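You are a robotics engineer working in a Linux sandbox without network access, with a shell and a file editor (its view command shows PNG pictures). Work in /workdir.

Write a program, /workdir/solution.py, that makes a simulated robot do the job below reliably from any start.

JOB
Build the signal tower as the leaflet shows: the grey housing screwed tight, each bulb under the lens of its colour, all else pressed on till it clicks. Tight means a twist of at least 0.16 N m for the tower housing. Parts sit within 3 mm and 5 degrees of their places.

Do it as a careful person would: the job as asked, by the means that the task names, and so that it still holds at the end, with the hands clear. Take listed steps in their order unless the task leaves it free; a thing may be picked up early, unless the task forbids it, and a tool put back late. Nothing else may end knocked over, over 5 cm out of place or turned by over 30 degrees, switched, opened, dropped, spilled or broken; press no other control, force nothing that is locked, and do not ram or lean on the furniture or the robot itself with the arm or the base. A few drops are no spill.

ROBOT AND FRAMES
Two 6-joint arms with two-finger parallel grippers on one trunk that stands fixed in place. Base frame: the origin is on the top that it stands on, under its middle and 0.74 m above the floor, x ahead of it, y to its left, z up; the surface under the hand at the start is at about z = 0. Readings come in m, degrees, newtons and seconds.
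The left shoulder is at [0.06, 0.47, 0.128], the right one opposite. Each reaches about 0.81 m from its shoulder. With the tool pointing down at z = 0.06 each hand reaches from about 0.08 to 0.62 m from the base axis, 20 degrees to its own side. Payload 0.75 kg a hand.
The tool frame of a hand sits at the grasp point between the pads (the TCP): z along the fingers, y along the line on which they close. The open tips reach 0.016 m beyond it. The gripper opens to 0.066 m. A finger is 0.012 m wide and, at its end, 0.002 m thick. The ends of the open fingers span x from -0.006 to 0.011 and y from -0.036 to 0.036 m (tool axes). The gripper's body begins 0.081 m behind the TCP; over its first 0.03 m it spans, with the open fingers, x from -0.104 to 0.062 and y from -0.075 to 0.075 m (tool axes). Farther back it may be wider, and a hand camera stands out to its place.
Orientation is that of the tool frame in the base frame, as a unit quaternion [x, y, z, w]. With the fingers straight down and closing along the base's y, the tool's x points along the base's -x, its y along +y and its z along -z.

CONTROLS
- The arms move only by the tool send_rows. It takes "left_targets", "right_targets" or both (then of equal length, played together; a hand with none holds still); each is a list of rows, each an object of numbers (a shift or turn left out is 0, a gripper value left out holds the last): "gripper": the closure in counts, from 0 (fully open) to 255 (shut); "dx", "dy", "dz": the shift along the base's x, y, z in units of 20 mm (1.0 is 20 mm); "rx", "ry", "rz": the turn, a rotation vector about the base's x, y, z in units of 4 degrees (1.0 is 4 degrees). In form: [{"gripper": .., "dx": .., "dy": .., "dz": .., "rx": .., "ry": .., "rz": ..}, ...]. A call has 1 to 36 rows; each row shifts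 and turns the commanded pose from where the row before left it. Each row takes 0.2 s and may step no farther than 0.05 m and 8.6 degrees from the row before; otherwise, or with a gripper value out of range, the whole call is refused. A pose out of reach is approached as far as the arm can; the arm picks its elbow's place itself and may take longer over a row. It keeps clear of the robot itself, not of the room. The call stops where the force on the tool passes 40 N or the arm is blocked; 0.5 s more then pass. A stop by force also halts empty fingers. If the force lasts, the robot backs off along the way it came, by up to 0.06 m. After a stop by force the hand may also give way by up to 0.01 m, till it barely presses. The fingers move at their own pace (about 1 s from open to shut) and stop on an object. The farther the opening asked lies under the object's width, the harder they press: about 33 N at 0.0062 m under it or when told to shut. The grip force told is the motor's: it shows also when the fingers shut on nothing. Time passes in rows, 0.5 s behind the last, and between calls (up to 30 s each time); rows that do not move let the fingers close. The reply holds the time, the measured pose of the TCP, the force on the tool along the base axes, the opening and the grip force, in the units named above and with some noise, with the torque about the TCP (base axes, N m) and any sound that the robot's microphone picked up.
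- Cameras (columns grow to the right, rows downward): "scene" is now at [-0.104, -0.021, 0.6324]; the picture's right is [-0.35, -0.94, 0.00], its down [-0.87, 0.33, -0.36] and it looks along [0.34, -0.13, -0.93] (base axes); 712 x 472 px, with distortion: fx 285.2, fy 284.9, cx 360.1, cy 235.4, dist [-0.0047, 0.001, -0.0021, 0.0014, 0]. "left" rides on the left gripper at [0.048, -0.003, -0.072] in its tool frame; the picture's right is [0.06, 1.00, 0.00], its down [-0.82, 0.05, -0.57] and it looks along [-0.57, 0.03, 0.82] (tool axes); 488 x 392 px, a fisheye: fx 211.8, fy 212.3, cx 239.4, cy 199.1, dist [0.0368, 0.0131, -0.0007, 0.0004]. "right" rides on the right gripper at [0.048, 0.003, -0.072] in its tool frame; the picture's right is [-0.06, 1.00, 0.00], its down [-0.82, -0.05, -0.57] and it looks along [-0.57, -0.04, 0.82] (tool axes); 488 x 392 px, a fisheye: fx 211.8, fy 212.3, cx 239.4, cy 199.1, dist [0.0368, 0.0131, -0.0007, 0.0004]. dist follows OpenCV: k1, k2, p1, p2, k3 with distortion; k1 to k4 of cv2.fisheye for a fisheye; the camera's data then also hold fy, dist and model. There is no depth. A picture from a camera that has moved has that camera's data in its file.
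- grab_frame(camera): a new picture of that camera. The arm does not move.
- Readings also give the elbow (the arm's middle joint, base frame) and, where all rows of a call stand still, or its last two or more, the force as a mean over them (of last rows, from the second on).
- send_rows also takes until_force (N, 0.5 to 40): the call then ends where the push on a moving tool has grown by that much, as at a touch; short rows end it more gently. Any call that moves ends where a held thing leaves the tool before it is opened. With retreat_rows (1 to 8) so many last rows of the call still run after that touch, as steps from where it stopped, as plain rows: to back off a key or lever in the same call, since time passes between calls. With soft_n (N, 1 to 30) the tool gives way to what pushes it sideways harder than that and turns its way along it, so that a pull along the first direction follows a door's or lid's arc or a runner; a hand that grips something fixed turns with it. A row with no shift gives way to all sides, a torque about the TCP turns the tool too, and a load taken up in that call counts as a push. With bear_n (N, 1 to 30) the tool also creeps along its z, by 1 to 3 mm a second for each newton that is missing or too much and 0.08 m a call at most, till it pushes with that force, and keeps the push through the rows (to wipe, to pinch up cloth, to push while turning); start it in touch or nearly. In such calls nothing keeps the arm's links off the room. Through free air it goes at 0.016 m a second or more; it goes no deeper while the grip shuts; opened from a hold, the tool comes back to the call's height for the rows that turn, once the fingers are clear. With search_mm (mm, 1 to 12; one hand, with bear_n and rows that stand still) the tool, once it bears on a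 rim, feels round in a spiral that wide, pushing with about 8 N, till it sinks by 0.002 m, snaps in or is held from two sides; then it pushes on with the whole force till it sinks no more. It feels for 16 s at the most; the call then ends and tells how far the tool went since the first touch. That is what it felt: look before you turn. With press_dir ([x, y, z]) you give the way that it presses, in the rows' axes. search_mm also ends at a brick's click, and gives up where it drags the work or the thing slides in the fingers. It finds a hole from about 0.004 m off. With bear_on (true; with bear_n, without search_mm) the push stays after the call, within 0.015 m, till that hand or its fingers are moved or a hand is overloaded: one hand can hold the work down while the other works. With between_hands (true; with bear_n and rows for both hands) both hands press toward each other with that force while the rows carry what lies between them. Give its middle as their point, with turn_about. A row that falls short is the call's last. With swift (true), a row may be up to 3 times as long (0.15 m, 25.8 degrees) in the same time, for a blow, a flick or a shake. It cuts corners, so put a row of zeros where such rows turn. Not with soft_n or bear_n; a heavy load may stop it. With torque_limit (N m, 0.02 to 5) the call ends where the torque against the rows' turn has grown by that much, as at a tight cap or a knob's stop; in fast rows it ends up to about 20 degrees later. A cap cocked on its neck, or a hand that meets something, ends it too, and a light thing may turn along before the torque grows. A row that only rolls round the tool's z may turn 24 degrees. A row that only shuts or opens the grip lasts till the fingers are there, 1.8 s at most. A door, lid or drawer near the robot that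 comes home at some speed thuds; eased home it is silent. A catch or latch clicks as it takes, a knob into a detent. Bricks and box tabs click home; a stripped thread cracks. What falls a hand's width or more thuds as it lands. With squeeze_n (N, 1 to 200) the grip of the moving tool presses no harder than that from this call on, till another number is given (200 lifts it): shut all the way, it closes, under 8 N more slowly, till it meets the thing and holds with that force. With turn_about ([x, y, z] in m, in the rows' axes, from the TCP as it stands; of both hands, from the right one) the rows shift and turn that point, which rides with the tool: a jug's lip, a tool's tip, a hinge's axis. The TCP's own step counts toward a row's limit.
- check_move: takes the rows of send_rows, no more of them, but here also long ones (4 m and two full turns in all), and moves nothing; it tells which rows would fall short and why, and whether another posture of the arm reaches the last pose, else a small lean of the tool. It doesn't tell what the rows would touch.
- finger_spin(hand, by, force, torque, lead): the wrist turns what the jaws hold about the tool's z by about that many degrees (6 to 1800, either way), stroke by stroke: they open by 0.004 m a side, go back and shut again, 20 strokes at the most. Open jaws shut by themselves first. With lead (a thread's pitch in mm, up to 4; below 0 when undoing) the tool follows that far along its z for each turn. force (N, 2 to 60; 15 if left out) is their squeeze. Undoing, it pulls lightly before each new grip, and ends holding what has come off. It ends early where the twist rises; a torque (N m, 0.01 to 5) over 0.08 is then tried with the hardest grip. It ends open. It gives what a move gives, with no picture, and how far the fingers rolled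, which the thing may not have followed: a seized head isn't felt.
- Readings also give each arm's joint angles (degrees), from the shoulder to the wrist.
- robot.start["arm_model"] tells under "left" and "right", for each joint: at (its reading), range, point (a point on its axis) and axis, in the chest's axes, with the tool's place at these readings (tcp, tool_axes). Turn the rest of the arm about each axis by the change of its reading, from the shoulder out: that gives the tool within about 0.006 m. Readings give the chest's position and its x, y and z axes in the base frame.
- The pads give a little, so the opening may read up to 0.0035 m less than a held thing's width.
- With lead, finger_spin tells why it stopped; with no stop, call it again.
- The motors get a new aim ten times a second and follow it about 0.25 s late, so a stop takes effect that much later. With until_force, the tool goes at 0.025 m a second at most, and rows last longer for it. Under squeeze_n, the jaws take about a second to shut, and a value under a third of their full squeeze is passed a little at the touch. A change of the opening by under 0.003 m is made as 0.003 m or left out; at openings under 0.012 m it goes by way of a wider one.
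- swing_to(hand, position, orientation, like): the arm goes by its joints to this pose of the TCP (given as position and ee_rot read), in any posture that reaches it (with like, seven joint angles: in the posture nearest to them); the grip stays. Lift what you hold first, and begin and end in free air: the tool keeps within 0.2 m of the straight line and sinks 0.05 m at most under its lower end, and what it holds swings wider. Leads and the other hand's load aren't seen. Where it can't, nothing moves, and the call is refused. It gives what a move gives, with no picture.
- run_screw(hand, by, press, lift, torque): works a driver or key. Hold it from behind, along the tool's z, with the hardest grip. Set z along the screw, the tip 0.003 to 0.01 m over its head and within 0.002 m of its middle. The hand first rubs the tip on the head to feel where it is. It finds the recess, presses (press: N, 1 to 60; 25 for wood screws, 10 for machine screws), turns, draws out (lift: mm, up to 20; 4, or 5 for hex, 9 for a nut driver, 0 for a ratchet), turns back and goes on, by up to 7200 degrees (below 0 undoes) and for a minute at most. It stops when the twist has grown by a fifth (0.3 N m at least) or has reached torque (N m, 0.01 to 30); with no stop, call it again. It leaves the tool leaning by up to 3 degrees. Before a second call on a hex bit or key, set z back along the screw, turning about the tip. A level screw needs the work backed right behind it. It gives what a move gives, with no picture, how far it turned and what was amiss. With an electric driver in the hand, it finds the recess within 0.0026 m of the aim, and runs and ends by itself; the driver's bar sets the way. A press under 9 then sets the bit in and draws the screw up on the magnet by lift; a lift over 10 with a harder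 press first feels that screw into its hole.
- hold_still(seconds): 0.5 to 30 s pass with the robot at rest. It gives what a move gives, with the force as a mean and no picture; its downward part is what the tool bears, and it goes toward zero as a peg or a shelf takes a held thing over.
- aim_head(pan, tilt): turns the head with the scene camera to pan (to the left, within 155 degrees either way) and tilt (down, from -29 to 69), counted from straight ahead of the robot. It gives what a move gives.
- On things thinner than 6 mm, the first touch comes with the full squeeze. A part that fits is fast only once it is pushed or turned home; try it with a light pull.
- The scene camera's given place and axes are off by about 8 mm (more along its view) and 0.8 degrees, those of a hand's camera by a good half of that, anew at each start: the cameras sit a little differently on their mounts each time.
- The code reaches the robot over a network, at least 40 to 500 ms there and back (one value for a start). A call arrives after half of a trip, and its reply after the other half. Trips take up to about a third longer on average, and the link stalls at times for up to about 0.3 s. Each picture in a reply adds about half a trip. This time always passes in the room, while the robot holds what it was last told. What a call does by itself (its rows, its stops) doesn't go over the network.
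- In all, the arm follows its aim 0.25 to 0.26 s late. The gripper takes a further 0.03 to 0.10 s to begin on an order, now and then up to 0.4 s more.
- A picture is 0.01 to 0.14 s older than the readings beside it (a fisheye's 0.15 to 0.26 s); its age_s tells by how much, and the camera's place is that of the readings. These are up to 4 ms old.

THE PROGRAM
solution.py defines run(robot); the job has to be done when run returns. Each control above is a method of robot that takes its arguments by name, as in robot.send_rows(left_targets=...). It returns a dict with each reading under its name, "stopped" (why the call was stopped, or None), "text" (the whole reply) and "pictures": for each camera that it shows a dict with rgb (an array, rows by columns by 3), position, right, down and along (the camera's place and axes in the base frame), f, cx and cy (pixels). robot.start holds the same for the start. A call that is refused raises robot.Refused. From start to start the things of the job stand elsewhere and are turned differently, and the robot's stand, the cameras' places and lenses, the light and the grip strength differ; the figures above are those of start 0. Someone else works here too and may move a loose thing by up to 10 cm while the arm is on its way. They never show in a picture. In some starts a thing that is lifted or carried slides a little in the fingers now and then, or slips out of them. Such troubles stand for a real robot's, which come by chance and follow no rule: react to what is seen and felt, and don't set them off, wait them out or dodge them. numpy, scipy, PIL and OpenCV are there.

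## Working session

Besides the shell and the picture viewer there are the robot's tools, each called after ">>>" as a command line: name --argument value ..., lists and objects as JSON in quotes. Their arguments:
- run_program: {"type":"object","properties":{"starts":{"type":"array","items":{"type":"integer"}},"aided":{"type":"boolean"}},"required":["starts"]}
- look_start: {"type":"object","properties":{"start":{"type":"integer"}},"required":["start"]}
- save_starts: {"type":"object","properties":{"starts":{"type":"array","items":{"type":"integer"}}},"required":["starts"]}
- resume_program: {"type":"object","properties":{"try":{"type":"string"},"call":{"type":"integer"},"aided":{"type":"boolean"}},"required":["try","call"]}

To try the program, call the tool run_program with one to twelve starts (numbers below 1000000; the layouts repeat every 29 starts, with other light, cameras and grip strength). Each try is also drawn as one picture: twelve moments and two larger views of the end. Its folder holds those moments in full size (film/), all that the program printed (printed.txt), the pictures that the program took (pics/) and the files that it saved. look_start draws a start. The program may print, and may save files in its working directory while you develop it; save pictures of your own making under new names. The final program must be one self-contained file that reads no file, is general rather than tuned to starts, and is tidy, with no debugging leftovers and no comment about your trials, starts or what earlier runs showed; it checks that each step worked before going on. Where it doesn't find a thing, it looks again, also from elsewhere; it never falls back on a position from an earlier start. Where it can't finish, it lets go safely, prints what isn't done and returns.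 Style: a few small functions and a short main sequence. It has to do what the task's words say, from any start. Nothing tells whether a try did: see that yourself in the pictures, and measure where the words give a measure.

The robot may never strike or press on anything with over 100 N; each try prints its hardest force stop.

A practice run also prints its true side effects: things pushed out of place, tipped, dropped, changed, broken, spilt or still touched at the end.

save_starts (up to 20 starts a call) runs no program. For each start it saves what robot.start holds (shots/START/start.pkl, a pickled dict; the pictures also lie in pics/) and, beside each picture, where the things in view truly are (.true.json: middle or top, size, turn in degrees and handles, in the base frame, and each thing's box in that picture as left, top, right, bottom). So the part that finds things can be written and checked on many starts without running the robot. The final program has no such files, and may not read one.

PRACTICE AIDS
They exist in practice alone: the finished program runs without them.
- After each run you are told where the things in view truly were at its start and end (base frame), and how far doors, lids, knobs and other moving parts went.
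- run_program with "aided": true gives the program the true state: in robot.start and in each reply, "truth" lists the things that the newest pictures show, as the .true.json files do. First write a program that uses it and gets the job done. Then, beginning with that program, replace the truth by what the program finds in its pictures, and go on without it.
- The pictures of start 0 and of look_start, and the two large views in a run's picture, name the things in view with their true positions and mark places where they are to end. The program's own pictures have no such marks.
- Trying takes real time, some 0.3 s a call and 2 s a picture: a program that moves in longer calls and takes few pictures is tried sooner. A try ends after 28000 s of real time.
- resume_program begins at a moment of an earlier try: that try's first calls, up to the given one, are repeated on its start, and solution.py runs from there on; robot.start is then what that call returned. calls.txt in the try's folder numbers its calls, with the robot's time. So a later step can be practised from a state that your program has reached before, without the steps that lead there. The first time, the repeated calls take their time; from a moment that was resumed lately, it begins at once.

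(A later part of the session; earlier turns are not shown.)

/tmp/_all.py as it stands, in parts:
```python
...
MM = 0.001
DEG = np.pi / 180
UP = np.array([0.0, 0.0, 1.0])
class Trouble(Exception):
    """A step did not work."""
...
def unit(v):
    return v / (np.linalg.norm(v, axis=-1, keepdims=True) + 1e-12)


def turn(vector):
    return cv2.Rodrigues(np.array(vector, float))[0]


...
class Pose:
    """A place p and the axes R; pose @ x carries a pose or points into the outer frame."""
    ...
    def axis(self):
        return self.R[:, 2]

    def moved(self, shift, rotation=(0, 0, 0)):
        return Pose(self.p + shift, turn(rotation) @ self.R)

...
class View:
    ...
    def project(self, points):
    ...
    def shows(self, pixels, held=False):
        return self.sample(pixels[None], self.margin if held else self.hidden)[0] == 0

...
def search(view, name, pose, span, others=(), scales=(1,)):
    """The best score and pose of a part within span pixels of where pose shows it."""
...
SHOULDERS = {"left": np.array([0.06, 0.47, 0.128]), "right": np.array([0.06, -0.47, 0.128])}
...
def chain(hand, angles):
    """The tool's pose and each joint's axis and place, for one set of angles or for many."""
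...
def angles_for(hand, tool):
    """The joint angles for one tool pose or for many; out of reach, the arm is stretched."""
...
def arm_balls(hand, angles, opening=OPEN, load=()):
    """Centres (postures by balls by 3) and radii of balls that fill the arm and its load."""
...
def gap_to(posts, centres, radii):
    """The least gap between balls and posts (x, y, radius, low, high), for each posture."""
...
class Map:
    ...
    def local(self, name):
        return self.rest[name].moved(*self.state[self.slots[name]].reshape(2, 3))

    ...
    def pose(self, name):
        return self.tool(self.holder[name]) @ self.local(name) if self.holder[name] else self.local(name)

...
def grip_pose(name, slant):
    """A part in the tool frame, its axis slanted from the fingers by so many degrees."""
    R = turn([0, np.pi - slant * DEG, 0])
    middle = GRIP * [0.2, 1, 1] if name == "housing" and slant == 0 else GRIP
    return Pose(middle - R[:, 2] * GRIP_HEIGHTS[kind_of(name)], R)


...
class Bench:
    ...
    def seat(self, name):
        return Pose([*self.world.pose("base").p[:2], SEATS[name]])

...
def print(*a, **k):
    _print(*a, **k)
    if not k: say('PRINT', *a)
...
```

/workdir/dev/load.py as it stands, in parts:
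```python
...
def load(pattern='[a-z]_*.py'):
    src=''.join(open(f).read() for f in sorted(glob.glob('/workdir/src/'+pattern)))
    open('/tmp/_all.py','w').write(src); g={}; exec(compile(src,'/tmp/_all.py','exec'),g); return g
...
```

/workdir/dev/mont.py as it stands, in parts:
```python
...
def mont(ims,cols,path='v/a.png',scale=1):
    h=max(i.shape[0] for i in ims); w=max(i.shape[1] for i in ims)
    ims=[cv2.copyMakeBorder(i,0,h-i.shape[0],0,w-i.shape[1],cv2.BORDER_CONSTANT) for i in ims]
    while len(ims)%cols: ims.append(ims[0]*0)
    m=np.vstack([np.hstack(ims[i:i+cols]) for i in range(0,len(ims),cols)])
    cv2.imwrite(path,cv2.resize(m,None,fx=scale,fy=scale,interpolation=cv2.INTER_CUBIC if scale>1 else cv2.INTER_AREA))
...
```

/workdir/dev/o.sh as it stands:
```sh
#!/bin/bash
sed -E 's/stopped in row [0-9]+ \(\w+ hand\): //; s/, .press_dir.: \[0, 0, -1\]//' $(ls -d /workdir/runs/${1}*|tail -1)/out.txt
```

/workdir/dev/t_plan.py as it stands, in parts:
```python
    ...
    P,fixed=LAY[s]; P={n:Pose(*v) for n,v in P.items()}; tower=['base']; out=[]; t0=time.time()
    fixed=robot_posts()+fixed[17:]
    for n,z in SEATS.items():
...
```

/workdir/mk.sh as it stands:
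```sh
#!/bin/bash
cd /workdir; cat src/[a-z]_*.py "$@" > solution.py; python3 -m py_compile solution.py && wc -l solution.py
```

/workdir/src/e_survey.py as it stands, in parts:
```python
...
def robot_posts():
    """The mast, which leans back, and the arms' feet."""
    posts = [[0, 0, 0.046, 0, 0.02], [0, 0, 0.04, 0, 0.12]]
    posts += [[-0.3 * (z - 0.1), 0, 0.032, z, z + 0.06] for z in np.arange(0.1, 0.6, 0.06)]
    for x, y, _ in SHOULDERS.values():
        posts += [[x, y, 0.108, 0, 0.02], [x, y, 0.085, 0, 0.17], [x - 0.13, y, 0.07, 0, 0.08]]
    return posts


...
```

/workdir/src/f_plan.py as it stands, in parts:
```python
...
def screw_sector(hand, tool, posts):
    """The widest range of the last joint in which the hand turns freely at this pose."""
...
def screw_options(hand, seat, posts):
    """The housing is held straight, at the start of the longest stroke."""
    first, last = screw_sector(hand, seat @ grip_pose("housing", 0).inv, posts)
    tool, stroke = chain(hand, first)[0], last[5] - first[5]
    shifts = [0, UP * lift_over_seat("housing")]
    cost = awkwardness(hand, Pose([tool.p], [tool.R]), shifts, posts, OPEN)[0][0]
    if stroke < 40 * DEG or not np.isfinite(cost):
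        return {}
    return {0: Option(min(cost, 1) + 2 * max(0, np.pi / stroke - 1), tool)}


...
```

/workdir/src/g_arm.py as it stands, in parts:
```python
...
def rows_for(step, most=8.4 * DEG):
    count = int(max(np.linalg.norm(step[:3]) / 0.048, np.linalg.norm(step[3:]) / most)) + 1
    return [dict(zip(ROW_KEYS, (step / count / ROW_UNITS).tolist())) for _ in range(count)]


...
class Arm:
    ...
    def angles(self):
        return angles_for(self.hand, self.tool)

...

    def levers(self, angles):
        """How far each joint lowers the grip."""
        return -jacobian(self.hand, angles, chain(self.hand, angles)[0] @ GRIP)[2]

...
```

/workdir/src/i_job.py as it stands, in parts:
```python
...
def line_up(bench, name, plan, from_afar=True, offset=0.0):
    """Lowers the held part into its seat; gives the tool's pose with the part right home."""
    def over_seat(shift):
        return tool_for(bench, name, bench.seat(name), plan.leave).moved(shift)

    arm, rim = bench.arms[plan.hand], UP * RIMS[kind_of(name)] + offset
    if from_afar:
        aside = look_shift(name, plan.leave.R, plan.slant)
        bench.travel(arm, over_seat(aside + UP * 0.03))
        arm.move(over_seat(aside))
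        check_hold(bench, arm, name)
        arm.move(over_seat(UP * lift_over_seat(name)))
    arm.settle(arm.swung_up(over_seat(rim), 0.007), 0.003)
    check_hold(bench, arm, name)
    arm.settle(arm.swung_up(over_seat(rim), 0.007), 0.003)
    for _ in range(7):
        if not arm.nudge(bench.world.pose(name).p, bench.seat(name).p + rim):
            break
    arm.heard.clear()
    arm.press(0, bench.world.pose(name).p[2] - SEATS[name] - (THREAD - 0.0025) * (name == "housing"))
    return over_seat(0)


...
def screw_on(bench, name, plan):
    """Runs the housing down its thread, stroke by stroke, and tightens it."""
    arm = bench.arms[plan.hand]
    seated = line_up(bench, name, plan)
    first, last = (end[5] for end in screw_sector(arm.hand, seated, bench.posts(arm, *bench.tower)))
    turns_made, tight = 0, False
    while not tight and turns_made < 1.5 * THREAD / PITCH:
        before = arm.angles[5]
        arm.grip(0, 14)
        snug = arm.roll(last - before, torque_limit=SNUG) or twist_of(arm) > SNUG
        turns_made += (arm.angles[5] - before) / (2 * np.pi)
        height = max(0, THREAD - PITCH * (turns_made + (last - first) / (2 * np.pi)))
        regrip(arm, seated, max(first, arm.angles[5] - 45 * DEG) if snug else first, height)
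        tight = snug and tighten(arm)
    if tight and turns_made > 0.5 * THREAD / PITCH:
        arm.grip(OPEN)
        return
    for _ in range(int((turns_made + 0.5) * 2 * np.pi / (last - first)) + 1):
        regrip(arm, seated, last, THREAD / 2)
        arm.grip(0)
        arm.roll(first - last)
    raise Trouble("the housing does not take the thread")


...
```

View /workdir/v/a.png

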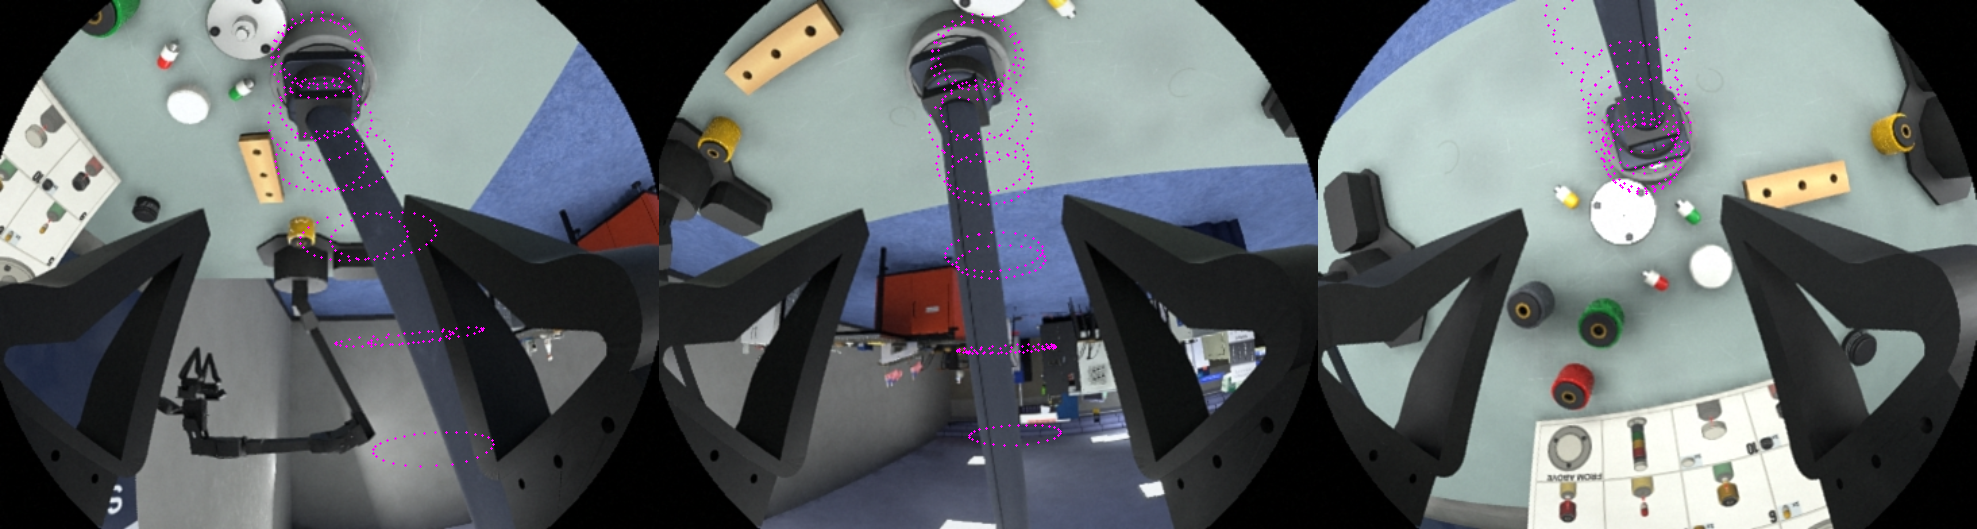

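```bash
cd /workdir; cat > /tmp/t4.py <<'E'
import sys; sys.path.insert(0,'/workdir/dev'); from show import *
C=[]
for run in ('024_start44','024_start31','023','016'):
    for f in sorted(glob.glob(f'runs/{run}*/look_*.pkl')):
        k=int(f[-7:-4]); d=pickle.load(open(f,'rb'))
        if d['camera']=='scene' or k<30: continue
        b,v,cam,d=get(run,k); P=v.project(np.array([[0,0,0.03],[0,0,0.1],[-0.012,0,0.14]]))
        if v.shows(P,True).all() and v.shows(P[:2]).all(): C.append((run,k,np.round(v.pose.p,2)))
seen=[];ims=[]
for run,k,p in C:
    if any(np.linalg.norm(p-q)<0.07 for q in seen): continue
    seen.append(p); print(run,k,p)
    b,v,cam,d=get(run,k); S=4; im=cv2.resize(d['picture']['rgb'][...,::-1],None,fx=S,fy=S,interpolation=cv2.INTER_CUBIC); im=(255*(im/255.)**0.6).astype(np.uint8)
    bt=np.round((b.world.pose('base').p[:2]-[0.02,0])/0.05)*0.05+[0.02,0]; off=np.r_[b.world.pose('base').p[:2]-bt,0]; print(off*1e3)
    for x,y,r,lo,hi in robot_posts()[:7]:
        for z in (hi,):
            a=np.linspace(0,6.28,40); P=(v.project(off+np.c_[x+r*np.cos(a),y+r*np.sin(a),z+0*a])+0.4)*S
            for q in P: cv2.circle(im,(int(q[0]),int(q[1])),2,(255,0,255),-1)
    c=(v.project(np.array([0,0,0.08]))*S).astype(int); im=cv2.copyMakeBorder(im,300,300,300,300,0); ims.append(im[c[1]:c[1]+600,c[0]:c[0]+600])
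mont(ims[:6],3)
E
python3 - <<'E'
p='/workdir/src/e_survey.py'; s=open(p).read()
a=s.index("    posts = [[0, 0, 0.046"); b=s.index("    for x, y, _ in SHOULDERS")
s=s[:a]+'''    posts = [[0, 0, 0.046, 0, 0.05], [0, 0, 0.033, 0, 0.105]]
    posts += [[-0.3 * (z - 0.085), 0, 0.021, z, z + 0.03] for z in np.arange(0.1, 0.65, 0.03)]
'''+s[b:]
open(p,'w').write(s)
E
python3 /tmp/t4.py
```

```text
024_start44 70 [0.11 0.18 0.13]
[-0.07 -0.91  0.  ]
024_start44 76 [0.12 0.18 0.05]
[-0.23 -0.92  0.  ]
024_start31 115 [0.16 0.1  0.21]
[-3.81  0.81  0.  ]
024_start31 160 [0.2  0.1  0.14]
[-3.69  0.77  0.  ]
024_start31 173 [0.16 0.23 0.17]
[-3.67  0.77  0.  ]
024_start31 197 [0.1  0.16 0.25]
[-3.74  0.82  0.  ]
024_start31 307 [0.1  0.1  0.29]
[-3.19  0.5   0.  ]
023 67 [0.22 0.05 0.19]
[ 5.03 -3.46  0.  ]
016 174 [0.26 0.08 0.25]
[3.48 1.04 0.  ]
016 244 [0.19 0.03 0.3 ]
[3.61 1.01 0.  ]
016 314 [0.24 0.05 0.37]
[2.24 0.98 0.  ]
```

View /workdir/v/a.png

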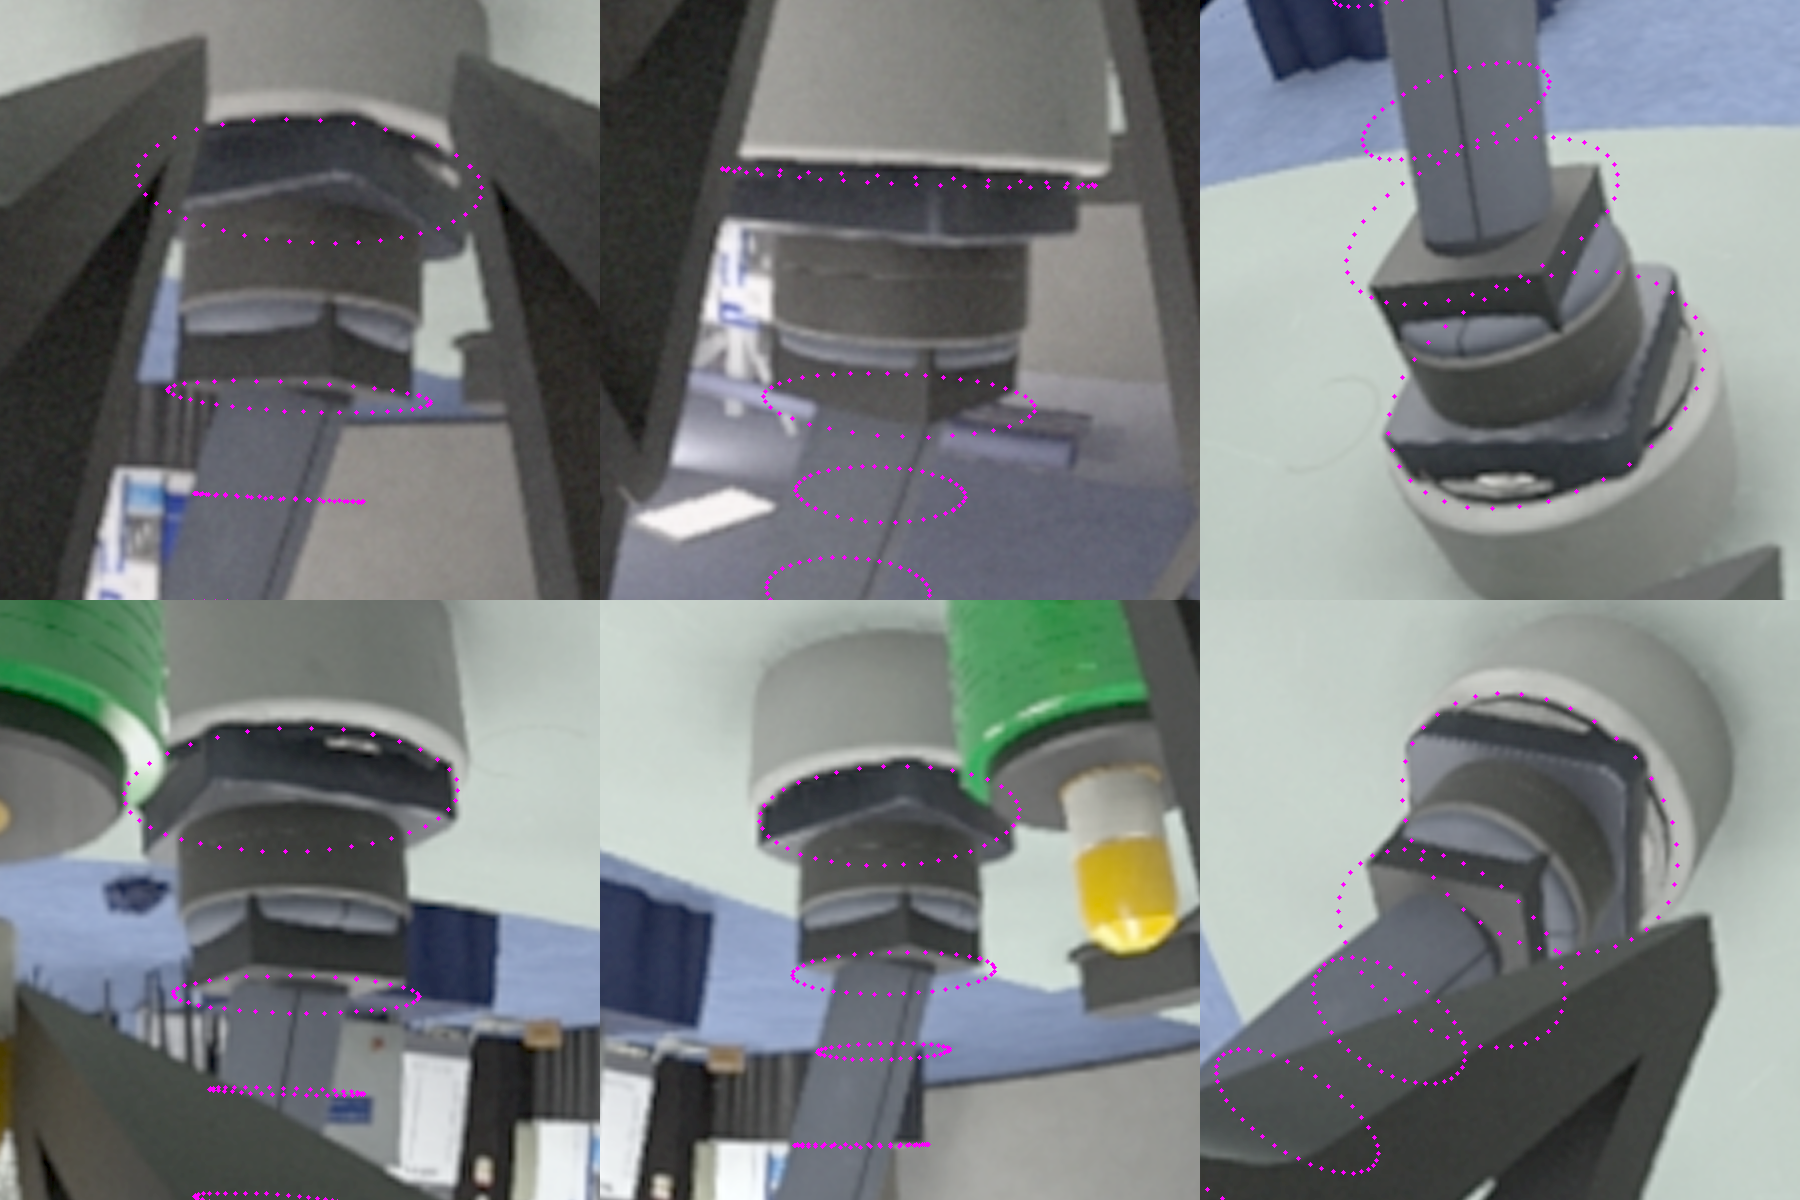

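```bash
cd /workdir; python3 - <<'E'
p='/workdir/src/e_survey.py'; s=open(p).read()
a=s.index("    posts = [[0, 0, 0.046"); b=s.index("    for x, y, _ in SHOULDERS")
s=s[:a]+'''    posts = [[0, 0, 0.048, 0, 0.06], [0, 0, 0.032, 0, 0.104]]
    posts += [[-0.3 * (z - 0.07), 0, 0.022, z, z + 0.04] for z in np.arange(0.1, 0.65, 0.04)]
'''+s[b:]
open(p,'w').write(s)
E
cat > /tmp/t3.py <<'E'
import sys; sys.path.insert(0,'dev'); from load import *
import numpy as np
g=load('[a-f]_*.py'); globals().update(g); np.set_printoptions(linewidth=220,precision=0,suppress=True)
posts=np.array(robot_posts()); out=unit(np.array([0.085,-0.05,0]))
meas={100:4,110:10,120:17,130:26,140:18,150:17,160:18,170:15,180:8,190:2,200:-2,210:-5}
for az,m in meas.items():
    R=turn(UP*az*DEG)@np.diag([1.0,-1,-1]); row=[]
    for d in (m,0):
        a=angles_for('right',Pose(np.array([0.07,-0.05,0.062])-out*d*MM,R)); c,r=arm_balls('right',a)
        G=np.array([[gap_to(posts[[j]],c[:,[i]],r[[i]])[0] for j in range(6)] for i in range(len(r))]); i,j=np.unravel_index(G.argmin(),G.shape); row+=[round(G.min()*1e3),i,j]
    print(az,m,'at limit: gap %d ball %d post %d | at base: gap %d ball %d post %d'%tuple(row))
E
python3 /tmp/t3.py
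```

```text
100 4 at limit: gap 5 ball 21 post 2 | at base: gap 9 ball 21 post 2
110 10 at limit: gap 7 ball 17 post 0 | at base: gap 15 ball 17 post 0
120 17 at limit: gap 2 ball 9 post 2 | at base: gap 18 ball 9 post 2
130 26 at limit: gap -12 ball 9 post 2 | at base: gap 12 ball 9 post 2
140 18 at limit: gap -9 ball 9 post 2 | at base: gap 8 ball 9 post 2
150 17 at limit: gap -9 ball 9 post 2 | at base: gap 8 ball 9 post 2
160 18 at limit: gap -7 ball 9 post 2 | at base: gap 10 ball 9 post 2
170 15 at limit: gap 1 ball 9 post 2 | at base: gap 14 ball 9 post 2
180 8 at limit: gap 7 ball 1 post 0 | at base: gap 15 ball 1 post 0
190 2 at limit: gap 7 ball 1 post 0 | at base: gap 9 ball 1 post 0
200 -2 at limit: gap 4 ball 4 post 1 | at base: gap 3 ball 4 post 1
210 -5 at limit: gap 0 ball 4 post 1 | at base: gap -4 ball 4 post 1
```

```bash
cd /workdir; python3 - <<'E'
def sub(p,a,b):
    s=open(p).read(); assert s.count(a)==1,(p,a,s.count(a)); open(p,'w').write(s.replace(a,b))
F,G,I='src/f_plan.py','src/g_arm.py','src/i_job.py'
sub('src/e_survey.py',"    posts += [[-0.3 * (z - 0.07), 0, 0.022, z, z + 0.04] for z in np.arange(0.1, 0.65, 0.04)]\n",
"    posts += [[-0.3 * (z - 0.07), 0, 0.012 + 0.05 * z, z, z + 0.03] for z in np.arange(0.1, 0.65, 0.03)]\n")
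sub(F,'''    """The housing is held straight, at the start of the longest stroke."""''','''    """The housing is held straight, in the middle of the longest stroke."""''')
sub(F,"chain(hand, first)[0], last[5] - first[5]","chain(hand, (first + last) / 2)[0], last[5] - first[5]")
sub(G,'''    def levers(self, angles):''','''    def roll_limit(self, end):
        """How near to a roll of the last joint the hand gets before it meets the robot itself."""
        step = (end - self.angles[5]) / 30
        rows = rows_for(np.r_[0, 0, 0, self.command.axis * step], np.pi) * 30
        short = re.search(r"short: row (\\d+)", self.robot.check_move(**{self.hand + "_targets": rows})["text"])
        return end - step * (30 - int(short[1])) - np.sign(step) * 8 * DEG if short else end

    def levers(self, angles):''')
sub(I,"    first, last = (end[5] for end in screw_sector(arm.hand, seated, bench.posts(arm, *bench.tower)))\n",
"""    sector = screw_sector(arm.hand, seated, bench.posts(arm, *bench.tower))
    first, last = (arm.roll_limit(end[5]) for end in sector)
    if last - first < 25 * DEG:
        raise Trouble("there is no room to turn the housing")
""")
sub('dev/t_plan.py',"fixed=robot_posts()+fixed[17:]","fixed=robot_posts()+fixed[17:]; P['base']=P['base'].moved(np.array(eval(os.environ.get('OFF','[0,0,0]')))*MM)")
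E
python3 /tmp/t3.py | cut -c1-80; python3 dev/t_plan.py "[8,15,27,14,2,26,0,20]"; for o in "[-5,3,0]" "[-4,-4,0]" "[4,5,0]"; do OFF=$o python3 dev/t_plan.py "[8]"; done; python3 - <<'E'
import pickle; L=pickle.load(open('/workdir/dev/layouts.pkl','rb')); print(L[8][1][14:19])
E
```

```text
100 4 at limit: gap 6 ball 17 post 0 | at base: gap 9 ball 17 post 0
110 10 at limit: gap 7 ball 17 post 0 | at base: gap 15 ball 17 post 0
120 17 at limit: gap 7 ball 17 post 0 | at base: gap 21 ball 17 post 0
130 26 at limit: gap -3 ball 9 post 2 | at base: gap 18 ball 9 post 2
140 18 at limit: gap -1 ball 9 post 2 | at base: gap 15 ball 9 post 2
150 17 at limit: gap -1 ball 9 post 2 | at base: gap 14 ball 9 post 2
160 18 at limit: gap 1 ball 9 post 2 | at base: gap 16 ball 9 post 2
170 15 at limit: gap 7 ball 1 post 0 | at base: gap 21 ball 1 post 0
180 8 at limit: gap 7 ball 1 post 0 | at base: gap 15 ball 1 post 0
190 2 at limit: gap 7 ball 1 post 0 | at base: gap 9 ball 1 post 0
200 -2 at limit: gap 4 ball 4 post 1 | at base: gap 3 ball 4 post 1
210 -5 at limit: gap 0 ball 4 post 1 | at base: gap -4 ball 4 post 1
8 [ 0.07 -0.05] r0 l58 r0 r110>r-52 l30 l58 r-15 l-15 r-15 1s
15 [0.12 0.05] l0 l-128>r-52 r15 l-58 r-15 l90>l58 l-15 l0 r-30 1s
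27 [0.12 0.05] r0 l-45 r-15 l58 l0 r58 l0 l15 r-30 0s
14 [0.17 0.1 ] l0 l58 l-30 l-45(5) l0 l-52 l0 l15 r30 1s
2 [0.12 0.1 ] l0 l90>l58 l0 r58 l-15 l110>l58 l-15 l15 r30 1s
26 [0.12 0.1 ] r15>r0 l52 r-30 l58(4) l0 l-58 l-15 l15 r30 1s
0 [ 0.17 -0.05] r0 l-58 r30 l-52 l-15 l-58 r0 l30 r-15 0s
20 [ 0.17 -0.1 ] r0 l-52 r-15 l90>l-52 l30 r110>l52 r-15 r-15 r15 1s
8 [ 0.07 -0.05] r0(4) l58 r0 r110>r58 l30 l58 r-15 l-15 r-15 1s
8 [ 0.07 -0.05] r0(3) l58 r0 r-110>r-58 l30 l58 r-15 l-30 r-15 1s
8 [ 0.08 -0.05] r0 l58 r0 r110>r58 l30 l58 r-15 l-15 r-15 1s
[[np.float64(0.06), np.float64(-0.47), 0.108, 0, 0.02], [np.float64(0.06), np.float64(-0.47), 0.085, 0, 0.17], [np.float64(-0.07), np.float64(-0.47), 0.07, 0, 0.08], [np.float64(0.08860806795893791), np.float64(0.1072455755976052), 0.025, 0, 0.017], [np.float64(0.08860079706301568), np.float64(0.1332455745809527), 0.025, 0, 0.017]]
```

```bash
cd /workdir; python3 - <<'E'
def sub(p,a,b):
    s=open(p).read(); assert s.count(a)==1,(p,a,s.count(a)); open(p,'w').write(s.replace(a,b))
I='src/i_job.py'
sub(I,'''    """Lowers the held part into its seat; gives the tool's pose with the part right home."""''','''    """Lowers the held part into its seat."""''')
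sub(I,"    return over_seat(0)\n","")
sub(I,'''    seated = line_up(bench, name, plan)
''','''    line_up(bench, name, plan)
    held = bench.world.local(name)
    if np.hypot(*held.p[:2]) > 0.0035 or np.hypot(*held.axis[:2]) > 3 * DEG:
        raise Trouble("the housing has slid out of line with the hand")
    seated = bench.seat(name) @ grip_pose(name, 0).inv
''')
sub(I,"    if last - first < 25 * DEG:","    if last - first < 40 * DEG:")
E
./mk.sh dev/tail.py; sed -n '/^def screw_on/,/^def sits_on/p' src/i_job.py
```

```text
1923 solution.py
def screw_on(bench, name, plan):
    """Runs the housing down its thread, stroke by stroke, and tightens it."""
    arm = bench.arms[plan.hand]
    line_up(bench, name, plan)
    held = bench.world.local(name)
    if np.hypot(*held.p[:2]) > 0.0035 or np.hypot(*held.axis[:2]) > 3 * DEG:
        raise Trouble("the housing has slid out of line with the hand")
    seated = bench.seat(name) @ grip_pose(name, 0).inv
    sector = screw_sector(arm.hand, seated, bench.posts(arm, *bench.tower))
    first, last = (arm.roll_limit(end[5]) for end in sector)
    if last - first < 40 * DEG:
        raise Trouble("there is no room to turn the housing")
    turns_made, tight = 0, False
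    while not tight and turns_made < 1.5 * THREAD / PITCH:
        before = arm.angles[5]
        arm.grip(0, 14)
        snug = arm.roll(last - before, torque_limit=SNUG) or twist_of(arm) > SNUG
        turns_made += (arm.angles[5] - before) / (2 * np.pi)
        height = max(0, THREAD - PITCH * (turns_made + (last - first) / (2 * np.pi)))
        regrip(arm, seated, max(first, arm.angles[5] - 45 * DEG) if snug else first, height)
        tight = snug and tighten(arm)
    if tight and turns_made > 0.5 * THREAD / PITCH:
        arm.grip(OPEN)
        return
    for _ in range(int((turns_made + 0.5) * 2 * np.pi / (last - first)) + 1):
        regrip(arm, seated, last, THREAD / 2)
        arm.grip(0)
        arm.roll(first - last)
    raise Trouble("the housing does not take the thread")


def sits_on_tower(bench, arm, name):
```

>>> run_program --starts '[37,73,43]' --aided true

```text
start 37: the program ran to its end; ended at 767 s after 489 calls; force stops 6, the hardest at 41 N; side effects: none; picture: runs/027_start37/film.png
truly, at the start (base frame, m): tower housing middle [0.145, -0.189, 0.023], turned 109.0 degrees; green bulb middle [0.089, 0.022, 0.008], turned -150.0 degrees; green lens middle [0.188, -0.108, 0.023], turned 11.0 degrees; yellow bulb middle [0.034, -0.109, 0.008], turned -146.0 degrees; yellow lens middle [0.047, 0.331, 0.023], turned 167.0 degrees; red bulb middle [0.156, -0.035, 0.008], turned -138.0 degrees; red lens middle [0.267, -0.175, 0.023], turned 173.0 degrees; tower buzzer middle [0.332, 0.23, 0.016], turned -92.0 degrees; tower cover middle [0.158, 0.033, 0.009], turned -35.0 degrees; signal tower leaflet middle [0.431, -0.061, 0.133], turned -91.0 degrees; bulb block middle [0.09, 0.165, 0.008], turned -90.0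 degrees
truly, at the end (base frame, m): tower housing middle [0.07, -0.05, 0.045], turned 63.0 degrees; green lens middle [0.07, -0.05, 0.085], turned -63.0 degrees; yellow lens middle [0.07, -0.05, 0.125], turned -72.0 degrees; red lens middle [0.07, -0.05, 0.165], turned -128.0 degrees; tower buzzer middle [0.07, -0.05, 0.198], turned -110.0 degrees; tower cover middle [0.07, -0.05, 0.217], turned -83.0 degrees; bulb block middle [0.09, 0.165, 0.008], turned -90.0 degrees
Mishap: the left arm fell short.
Mishap: the cover does not snap in.
The signal tower is built.

start 73: the program ran to its end; ended at 733 s after 363 calls; force stops 1, the hardest at 40 N; side effects: none; picture: runs/027_start73/film.png
truly, at the start (base frame, m): tower housing middle [0.25, 0.183, 0.023], turned -162.0 degrees; green bulb middle [0.071, 0.104, 0.008], turned 146.0 degrees; green lens middle [0.057, -0.229, 0.023], turned 43.0 degrees; yellow bulb middle [-0.011, 0.177, 0.008], turned 50.0 degrees; yellow lens middle [0.325, -0.022, 0.023], turned -127.0 degrees; red bulb middle [0.024, 0.084, 0.008], turned 23.0 degrees; red lens middle [0.214, 0.096, 0.023], turned 150.0 degrees; tower buzzer middle [0.235, 0.311, 0.016], turned -49.0 degrees; tower cover middle [0.118, -0.071, 0.009], turned 147.0 degrees; signal tower leaflet middle [0.49, 0.072, 0.133], turned -87.0 degrees; bulb block middle [0.14, 0.265, 0.008], turned -90.0 degrees
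truly, at the end (base frame, m): tower housing middle [0.12, 0.05, 0.045], turned 177.0 degrees; green lens middle [0.12, 0.05, 0.085], turned -78.0 degrees; yellow lens middle [0.12, 0.05, 0.125], turned -139.0 degrees; red lens middle [0.12, 0.05, 0.165], turned 75.0 degrees; tower buzzer middle [0.12, 0.05, 0.198], turned -80.0 degrees; tower cover middle [0.12, 0.05, 0.217], turned 118.0 degrees; bulb block middle [0.14, 0.265, 0.008], turned -90.0 degrees
Mishap: the yellow lens is not where it was.
Mishap: the cover is not where it was.
Mishap: the cover is not where it was.
The signal tower is built.

start 43: the program ran to its end; ended at 282 s after 172 calls; force stops 0; side effects: none; picture: runs/027_start43/film.png
truly, at the start (base frame, m): tower housing middle [0.355, 0.201, 0.023], turned 133.0 degrees; green bulb middle [0.157, 0.165, 0.008], turned -61.0 degrees; green lens middle [0.306, -0.144, 0.023], turned 50.0 degrees; yellow bulb middle [0.274, 0.255, 0.008], turned -54.0 degrees; yellow lens middle [0.297, 0.087, 0.023], turned -77.0 degrees; red bulb middle [0.364, 0.285, 0.008], turned -61.0 degrees; red lens middle [0.236, -0.005, 0.023], turned 117.0 degrees; tower buzzer middle [0.135, 0.275, 0.016], turned -150.0 degrees; tower cover middle [0.197, -0.287, 0.009], turned 147.0 degrees; signal tower leaflet middle [0.523, 0.01, 0.133], turned -87.0 degrees; bulb block middle [0.244, 0.281, 0.008], turned -101.0 degrees
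truly, at the end (base frame, m): tower housing middle [0.17, 0.1, 0.045], turned 90.0 degrees; green lens middle [0.17, 0.1, 0.085], turned 21.0 degrees; yellow bulb middle [0.274, 0.255, 0.008], turned -54.0 degrees; yellow lens middle [0.297, 0.087, 0.023], turned -77.0 degrees; red bulb middle [0.364, 0.285, 0.008], turned -61.0 degrees; red lens middle [0.236, -0.005, 0.023], turned 117.0 degrees; tower buzzer middle [0.135, 0.275, 0.016], turned -150.0 degrees; tower cover middle [0.197, -0.287, 0.009], turned 147.0 degrees; bulb block middle [0.244, 0.281, 0.008], turned -101.0 degrees
Mishap: no hand can get at the yellow bulb.
Mishap: no hand can get at the yellow bulb.
Mishap: no hand can get at the yellow bulb.
Mishap: no hand can get at the yellow bulb.
Mishap: no hand can get at the yellow bulb.
Mishap: no hand can get at the yellow bulb.
Mishap: no hand can get at the yellow bulb.
Mishap: no hand can get at the yellow bulb.
Mishap: no hand can get at the yellow bulb.
Mishap: no hand can get at the yellow bulb.
Mishap: no hand can get at the yellow bulb.
Mishap: no hand can get at the yellow bulb.
Not finished: the yellow bulb could not be fitted. Parts still to be fitted: yellow bulb, yellow lens, red bulb, red lens, buzzer, cover.
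```

```bash
cd /workdir && ls && wc -l src/*.py && cat dev/s.sh && cat mk.sh
```

```text
__pycache__
dev
mk.sh
out.txt
pics
runs
shots
solution.py
src
start0
v
  159 src/a_base.py
  284 src/b_vision.py
   91 src/c_kinematics.py
  247 src/d_map.py
  134 src/e_survey.py
  201 src/f_plan.py
  203 src/g_arm.py
  152 src/h_bench.py
  306 src/i_job.py
 1777 total
#!/bin/bash
/workdir/dev/o.sh $1 | awk '/nudge miss/{sub(/ *nudge miss was /,"");sub(/ dq.*/,"");printf "%s",$0;n=1;next} / at .*press/{if(n){print "";n=0}; sub(/ *at /,"");sub(/ dq.*/,"");gsub(/  +/," ");printf "  %s;",$0;p=1;next} /PLAN|PRINT|heard|END|Error|Traceback|force|block/{if(/heard/&&!/force/){sub(/.*heard/,"HEARD");printf " %s",$0;next}; if(p||n)print "";p=0;n=0;print substr($0,1,170)}'
#!/bin/bash
cd /workdir; cat src/[a-z]_*.py "$@" > solution.py; python3 -m py_compile solution.py && wc -l solution.py
```

```bash
cd /workdir && cat src/a_base.py src/e_survey.py
```

```text
"""Builds the signal tower: housing, three bulbs under their lenses, buzzer, cover.

The head camera finds the parts. Each hand camera calibrates its own arm against the fingers and
the things on the table, and then guides every grasp and every fit. Lengths are in metres and
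angles in radians, except in the tables of shapes, which are in millimetres.
"""
import itertools
import re
from collections import namedtuple
from contextlib import suppress
from functools import cache, cached_property

import cv2
import numpy as np
from scipy.spatial.transform import Rotation

MM = 0.001
DEG = np.pi / 180
UP = np.array([0.0, 0.0, 1.0])


class Trouble(Exception):
    """A step did not work."""


class Moved(Trouble):
    """A part is not where it was last seen."""


# ---------------------------------------------------------------- geometry

def unit(v):
    return v / (np.linalg.norm(v, axis=-1, keepdims=True) + 1e-12)


def turn(vector):
    return cv2.Rodrigues(np.array(vector, float))[0]


def turn_vector(matrix):
    return Rotation.from_matrix(matrix).as_rotvec()


def wrap(angle):
    return (angle + np.pi) % (2 * np.pi) - np.pi


def bearing(v):
    return np.arctan2(v[1], v[0])


def apart(a, b):
    """Distance over the table."""
    return np.hypot(a[0] - b[0], a[1] - b[1])


def grid(*axes):
    return np.stack(np.meshgrid(*axes), -1).reshape(-1, len(axes))


class Pose:
    """A place p and the axes R; pose @ x carries a pose or points into the outer frame."""

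    def __init__(self, p=(0, 0, 0), R=np.eye(3)):
        self.p, self.R = np.array(p, float), np.array(R, float)

    def __matmul__(self, other):
        if isinstance(other, Pose):
            return Pose(self @ other.p, self.R @ other.R)
        return np.asarray(other) @ self.R.T + self.p

    @property
    def inv(self):
        return Pose(-self.p @ self.R, self.R.T)

    @property
    def axis(self):
        return self.R[:, 2]

    def moved(self, shift, rotation=(0, 0, 0)):
        return Pose(self.p + shift, turn(rotation) @ self.R)

    def step_to(self, other):
        return np.r_[other.p - self.p, turn_vector(other.R @ self.R.T)]

    def toward(self, other, share):
        step = self.step_to(other) * share
        return self.moved(step[:3], step[3:])


# ---------------------------------------------------------------- the parts

# Colours are relative to that of the table top.
COLOURS = {
    "table": (1.0, 1.0, 1.0), "red": (1.15, 0.25, 0.25), "green": (0.2, 0.7, 0.3),
    "yellow": (1.3, 0.95, 0.2), "grey": (0.52, 0.48, 0.53), "black": (0.37, 0.33, 0.35),
    "brass": (0.9, 0.6, 0.25), "white": (1.45, 1.3, 1.35), "ivory": (1.16, 1.02, 1.04),
    "steel": (1.1, 1.03, 1.08), "wood": (1.45, 1.08, 0.75),
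}

# A cylinder about the part's axis or about (x, y); a ball where low equals high.
Solid = namedtuple("Solid", "colour radius low high x y", defaults=(0, 0))


def module_shape(colour):
    return [Solid(colour, 25, 0.5, 39.8), Solid("black", 21, 39.8, 44.3),
            Solid("brass", 8.85, 44.9, 45), Solid("black", 6.1, 45, 45.1)]


def bulb_shape(colour):
    return [Solid("steel", 5, 0.1, 7), Solid("table", 7.95, 7, 7.2), Solid("white", 8, 7.2, 18.8),
            Solid(colour, 7.9, 18.8, 26.5), Solid(colour, 7.9, 26.5, 26.5)]


SHAPES = {
    "base": [Solid("steel", 40, 0, 7), Solid("steel", 11, 7, 22), Solid("steel", 6, 22, 30)]
            + [Solid("black", 4.8, 8, 11, 31 * np.cos(a), 31 * np.sin(a))
               for a in np.arange(3) * 120 * DEG],
    "housing": module_shape("grey"),
    "buzzer": [Solid("black", 24.9, 0.2, 25.7), Solid("black", 21, 25.7, 30.3)],
    "cover": [Solid("ivory", 24.5, 1.5, 15.4), Solid("white", 24.5, 15.4, 16)],
}
for _colour in ("green", "yellow", "red"):
    SHAPES[_colour + " lens"] = module_shape(_colour)
    SHAPES[_colour + " bulb"] = bulb_shape(_colour)


def is_bulb(name):
    return name.endswith("bulb")


@cache
def height_of(name):
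    return max(s.high + s.radius * (s.low == s.high) for s in SHAPES[name]) * MM


@cache
def radius_of(name):
    return max(s.radius for s in SHAPES[name]) * MM


def middle_of(name, pose):
    return pose.p + pose.axis * height_of(name) / 2


def standing(place):
    return Pose([place[0], place[1], 0])


def upside_down(name, place):
    return Pose([place[0], place[1], height_of(name)], np.diag([1.0, -1, -1]))


def lying(name, place, heading):
    """The part on its side, with its middle over place and its top end toward heading."""
    R = turn(UP * heading) @ turn([0, np.pi / 2, 0])
    return Pose([place[0], place[1], radius_of(name)] - R[:, 2] * height_of(name) / 2, R)




# ---------------------------------------------------------------- finding things

Leaflet = namedtuple("Leaflet", "middle along back half_width")
KEY_COLOURS = {"base": ("black", "grey"), "housing": ("black", "grey"), "buzzer": ("black", "grey"),
               "cover": ("white", "ivory"), "yellow bulb": ("yellow", "brass", "wood")}


def largest_patch(mask, closing):
    mask = cv2.morphologyEx(mask, cv2.MORPH_CLOSE, np.ones((closing, closing), np.uint8))
    count, labels, stats, _ = cv2.connectedComponentsWithStats(mask)
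    return labels == 1 + stats[1:, cv2.CC_STAT_AREA].argmax() if count > 1 else mask > 0


def find_leaflet(view):
    """The line on which the leaflet's lower edge stands, or None."""
    rows, columns = np.indices(view.hidden.shape)
    coarse = view.on_plane(np.c_[columns[::4, ::4].ravel(), rows[::4, ::4].ravel()], 0)
    ahead = ((coarse[:, 0] > 0.25) & (abs(coarse[:, 1]) < 0.8)).reshape(rows[::4, ::4].shape)
    patch = largest_patch(view.mask_of("white", "ivory") * ahead[rows // 4, columns // 4], 3)
    if patch.sum() < 1500:
        return None
    used = np.flatnonzero(patch.any(0))
    foot = view.on_plane(np.c_[used, (rows * patch).max(0)[used]], 0)[:, :2]
    best = np.zeros(1, bool), None
    for angle in np.arange(-40, 40.1) * DEG:
        back = np.array([np.cos(angle), np.sin(angle)])
        near = abs((foot @ back)[:, None] - foot @ back) < 0.005
        best = max(best, (near[near.sum(1).argmax()], back), key=lambda b: b[0].sum())
    foot, back = foot[best[0]], best[1]
    along = np.array([-back[1], back[0]])
    ends = (foot @ along).min(), (foot @ along).max()
    middle = back * np.median(foot @ back) + along * np.mean(ends)
    return Leaflet(middle, along, back, 0.21 + max(0, 0.42 - np.ptp(ends)) / 2)


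def leaflet_posts(leaflet):
    sideways = np.linspace(-1, 1, 13) * (leaflet.half_width - 0.02)
    return [[*(leaflet.middle + leaflet.along * s + leaflet.back * (0.035 + 0.5 * z)), 0.04, 0, z + 0.055]
            for s in sideways for z in np.arange(5) * 0.055]


def find_block(view):
    """Posts that fill the wooden block; none if it does not show."""
    mask = cv2.morphologyEx(view.mask_of("wood"), cv2.MORPH_OPEN, np.ones((3, 3), np.uint8))
    if len(rows):
        spots = view.on_plane(np.c_[columns, rows], 0.016)
        mask[rows, columns] = (spots[:, 0] < 0.6) & (abs(spots[:, 1]) < 0.6)
    rows, columns = np.nonzero(largest_patch(mask, 5))
    if len(rows) < 150:
        return []
    spots = view.on_plane(np.c_[columns, rows], 0.016)[:, :2]
    along = np.linalg.eigh(np.cov(spots.T))[1][:, 1]
    return [[*(spots.mean(0) + along * s), 0.025, 0, 0.017] for s in np.linspace(-0.052, 0.052, 5)]


def robot_posts():
    """The mast, which leans back, and the arms' feet."""
    posts = [[0, 0, 0.048, 0, 0.06], [0, 0, 0.032, 0, 0.104]]
    posts += [[-0.3 * (z - 0.07), 0, 0.012 + 0.05 * z, z, z + 0.03] for z in np.arange(0.1, 0.65, 0.03)]
    for x, y, _ in SHOULDERS.values():
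        posts += [[x, y, 0.108, 0, 0.02], [x, y, 0.085, 0, 0.17], [x - 0.13, y, 0.07, 0, 0.08]]
    return posts


def rest_poses(name, spot, fallen):
    """How a part may rest over a spot on the table."""
    if name == "base":
        return [standing(spot).moved(0, UP * a) for a in np.arange(0, 120, 20) * DEG]
    sides = [lying(name, spot, a) for a in np.arange(0, 360, 24) * DEG]
    if is_bulb(name):
        return sides
    return [standing(spot)] + ([upside_down(name, spot)] + sides) * bool(fallen)


def likely_pixels(view, name, tile):
    """A grid over the patches that have the part's colour and about its size."""
    def opened(mask, width):
        size = max(1, int(width * view.focal[0] / view.pose.p[2]))
        return cv2.morphologyEx(mask, cv2.MORPH_OPEN, np.ones((size, size), np.uint8))
    mask = view.mask_of(*KEY_COLOURS.get(name, name.split()[:1]))
    least, most = (0.004, 0.016) if name == "base" or is_bulb(name) else (0.008, 0.075)
    mask = cv2.dilate(opened(mask - opened(mask, most + 0.01 * is_bulb(name)), least), np.ones((tile, tile)))
    pixels = grid(np.arange(0, mask.shape[1], tile), np.arange(0, mask.shape[0], tile))
    return pixels[mask[pixels[:, 1], pixels[:, 0]] > 0]


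def oddness(name, pose, lost_at):
    """What speaks against a find: fallen over, far from where it was lost, or sought there in vain."""
    gaps = [apart(middle_of(name, pose), place) for place in lost_at]
    fallen = pose.axis[2] < 0.7 and not is_bulb(name)
    return 0.1 * fallen + 0.05 * (min(gaps, default=0) > 0.13) + 0.15 * (min(gaps, default=1) < 0.012)


def hunt(view, name, others, leaflet, lost_at=(), around=None):
    """The best score and pose of a part on the table, anywhere in the view or around a place."""
    def is_free(places, margin):
        free = (places[:, 0] > -0.2) & (places[:, 0] < 0.68) & (abs(places[:, 1]) < 0.7)
        free &= apart(places.T, view.pose.p) < (0.3 if view.fisheye else 1)
        if around is not None:
            free &= apart(places.T, around) < 0.14
        if leaflet:
            offset = places[:, :2] - leaflet.middle
            free &= (offset @ leaflet.back < 0) | (abs(offset @ leaflet.along) > leaflet.half_width + 0.15)
        for other, where in others:
            free &= apart(places.T, middle_of(other, where)) > radius_of(other) + margin
        for x, y, radius, low, _ in robot_posts():
            free &= (apart(places.T, (x, y)) > radius) | (low > 0)
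        return free

    tile = 10 if is_bulb(name) else 20
    pixels = likely_pixels(view, name, tile)
    if not len(pixels):
        return 0, None
    spots = view.on_plane(pixels, 0.008 if name == "base" else min(height_of(name) / 2, radius_of(name)))
    trials = [search(view, name, pose, tile / 2 + 1 + 4 * (name == "base"))
              for spot in spots[is_free(spots, 0)] for pose in rest_poses(name, spot, len(lost_at))]
    best = 0, None
    for _, pose in sorted(trials, key=lambda trial: oddness(name, trial[1], lost_at) - trial[0])[:12]:
        score, pose = search(view, name, on_table(view, name, pose), 2, others)
        pose = on_table(view, name, pose)
        if score > best[0] and is_free(middle_of(name, pose)[None], radius_of(name) / 2)[0]:
            score *= min(1, colour_match(view, outline(view, name, pose, others)[0]) / 0.7)
            best = max(best, (score - oddness(name, pose, lost_at), pose), key=lambda trial: trial[0])
    return best


def on_table(view, name, pose):
    """Slides a part along the line of sight till it rests on the table."""
    middle = middle_of(name, pose)
    height = height_of(name) / 2 if abs(pose.axis[2]) > 0.7 else radius_of(name)
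    return pose.moved(view.on_plane(view.project(middle), height)[0] - middle)
```

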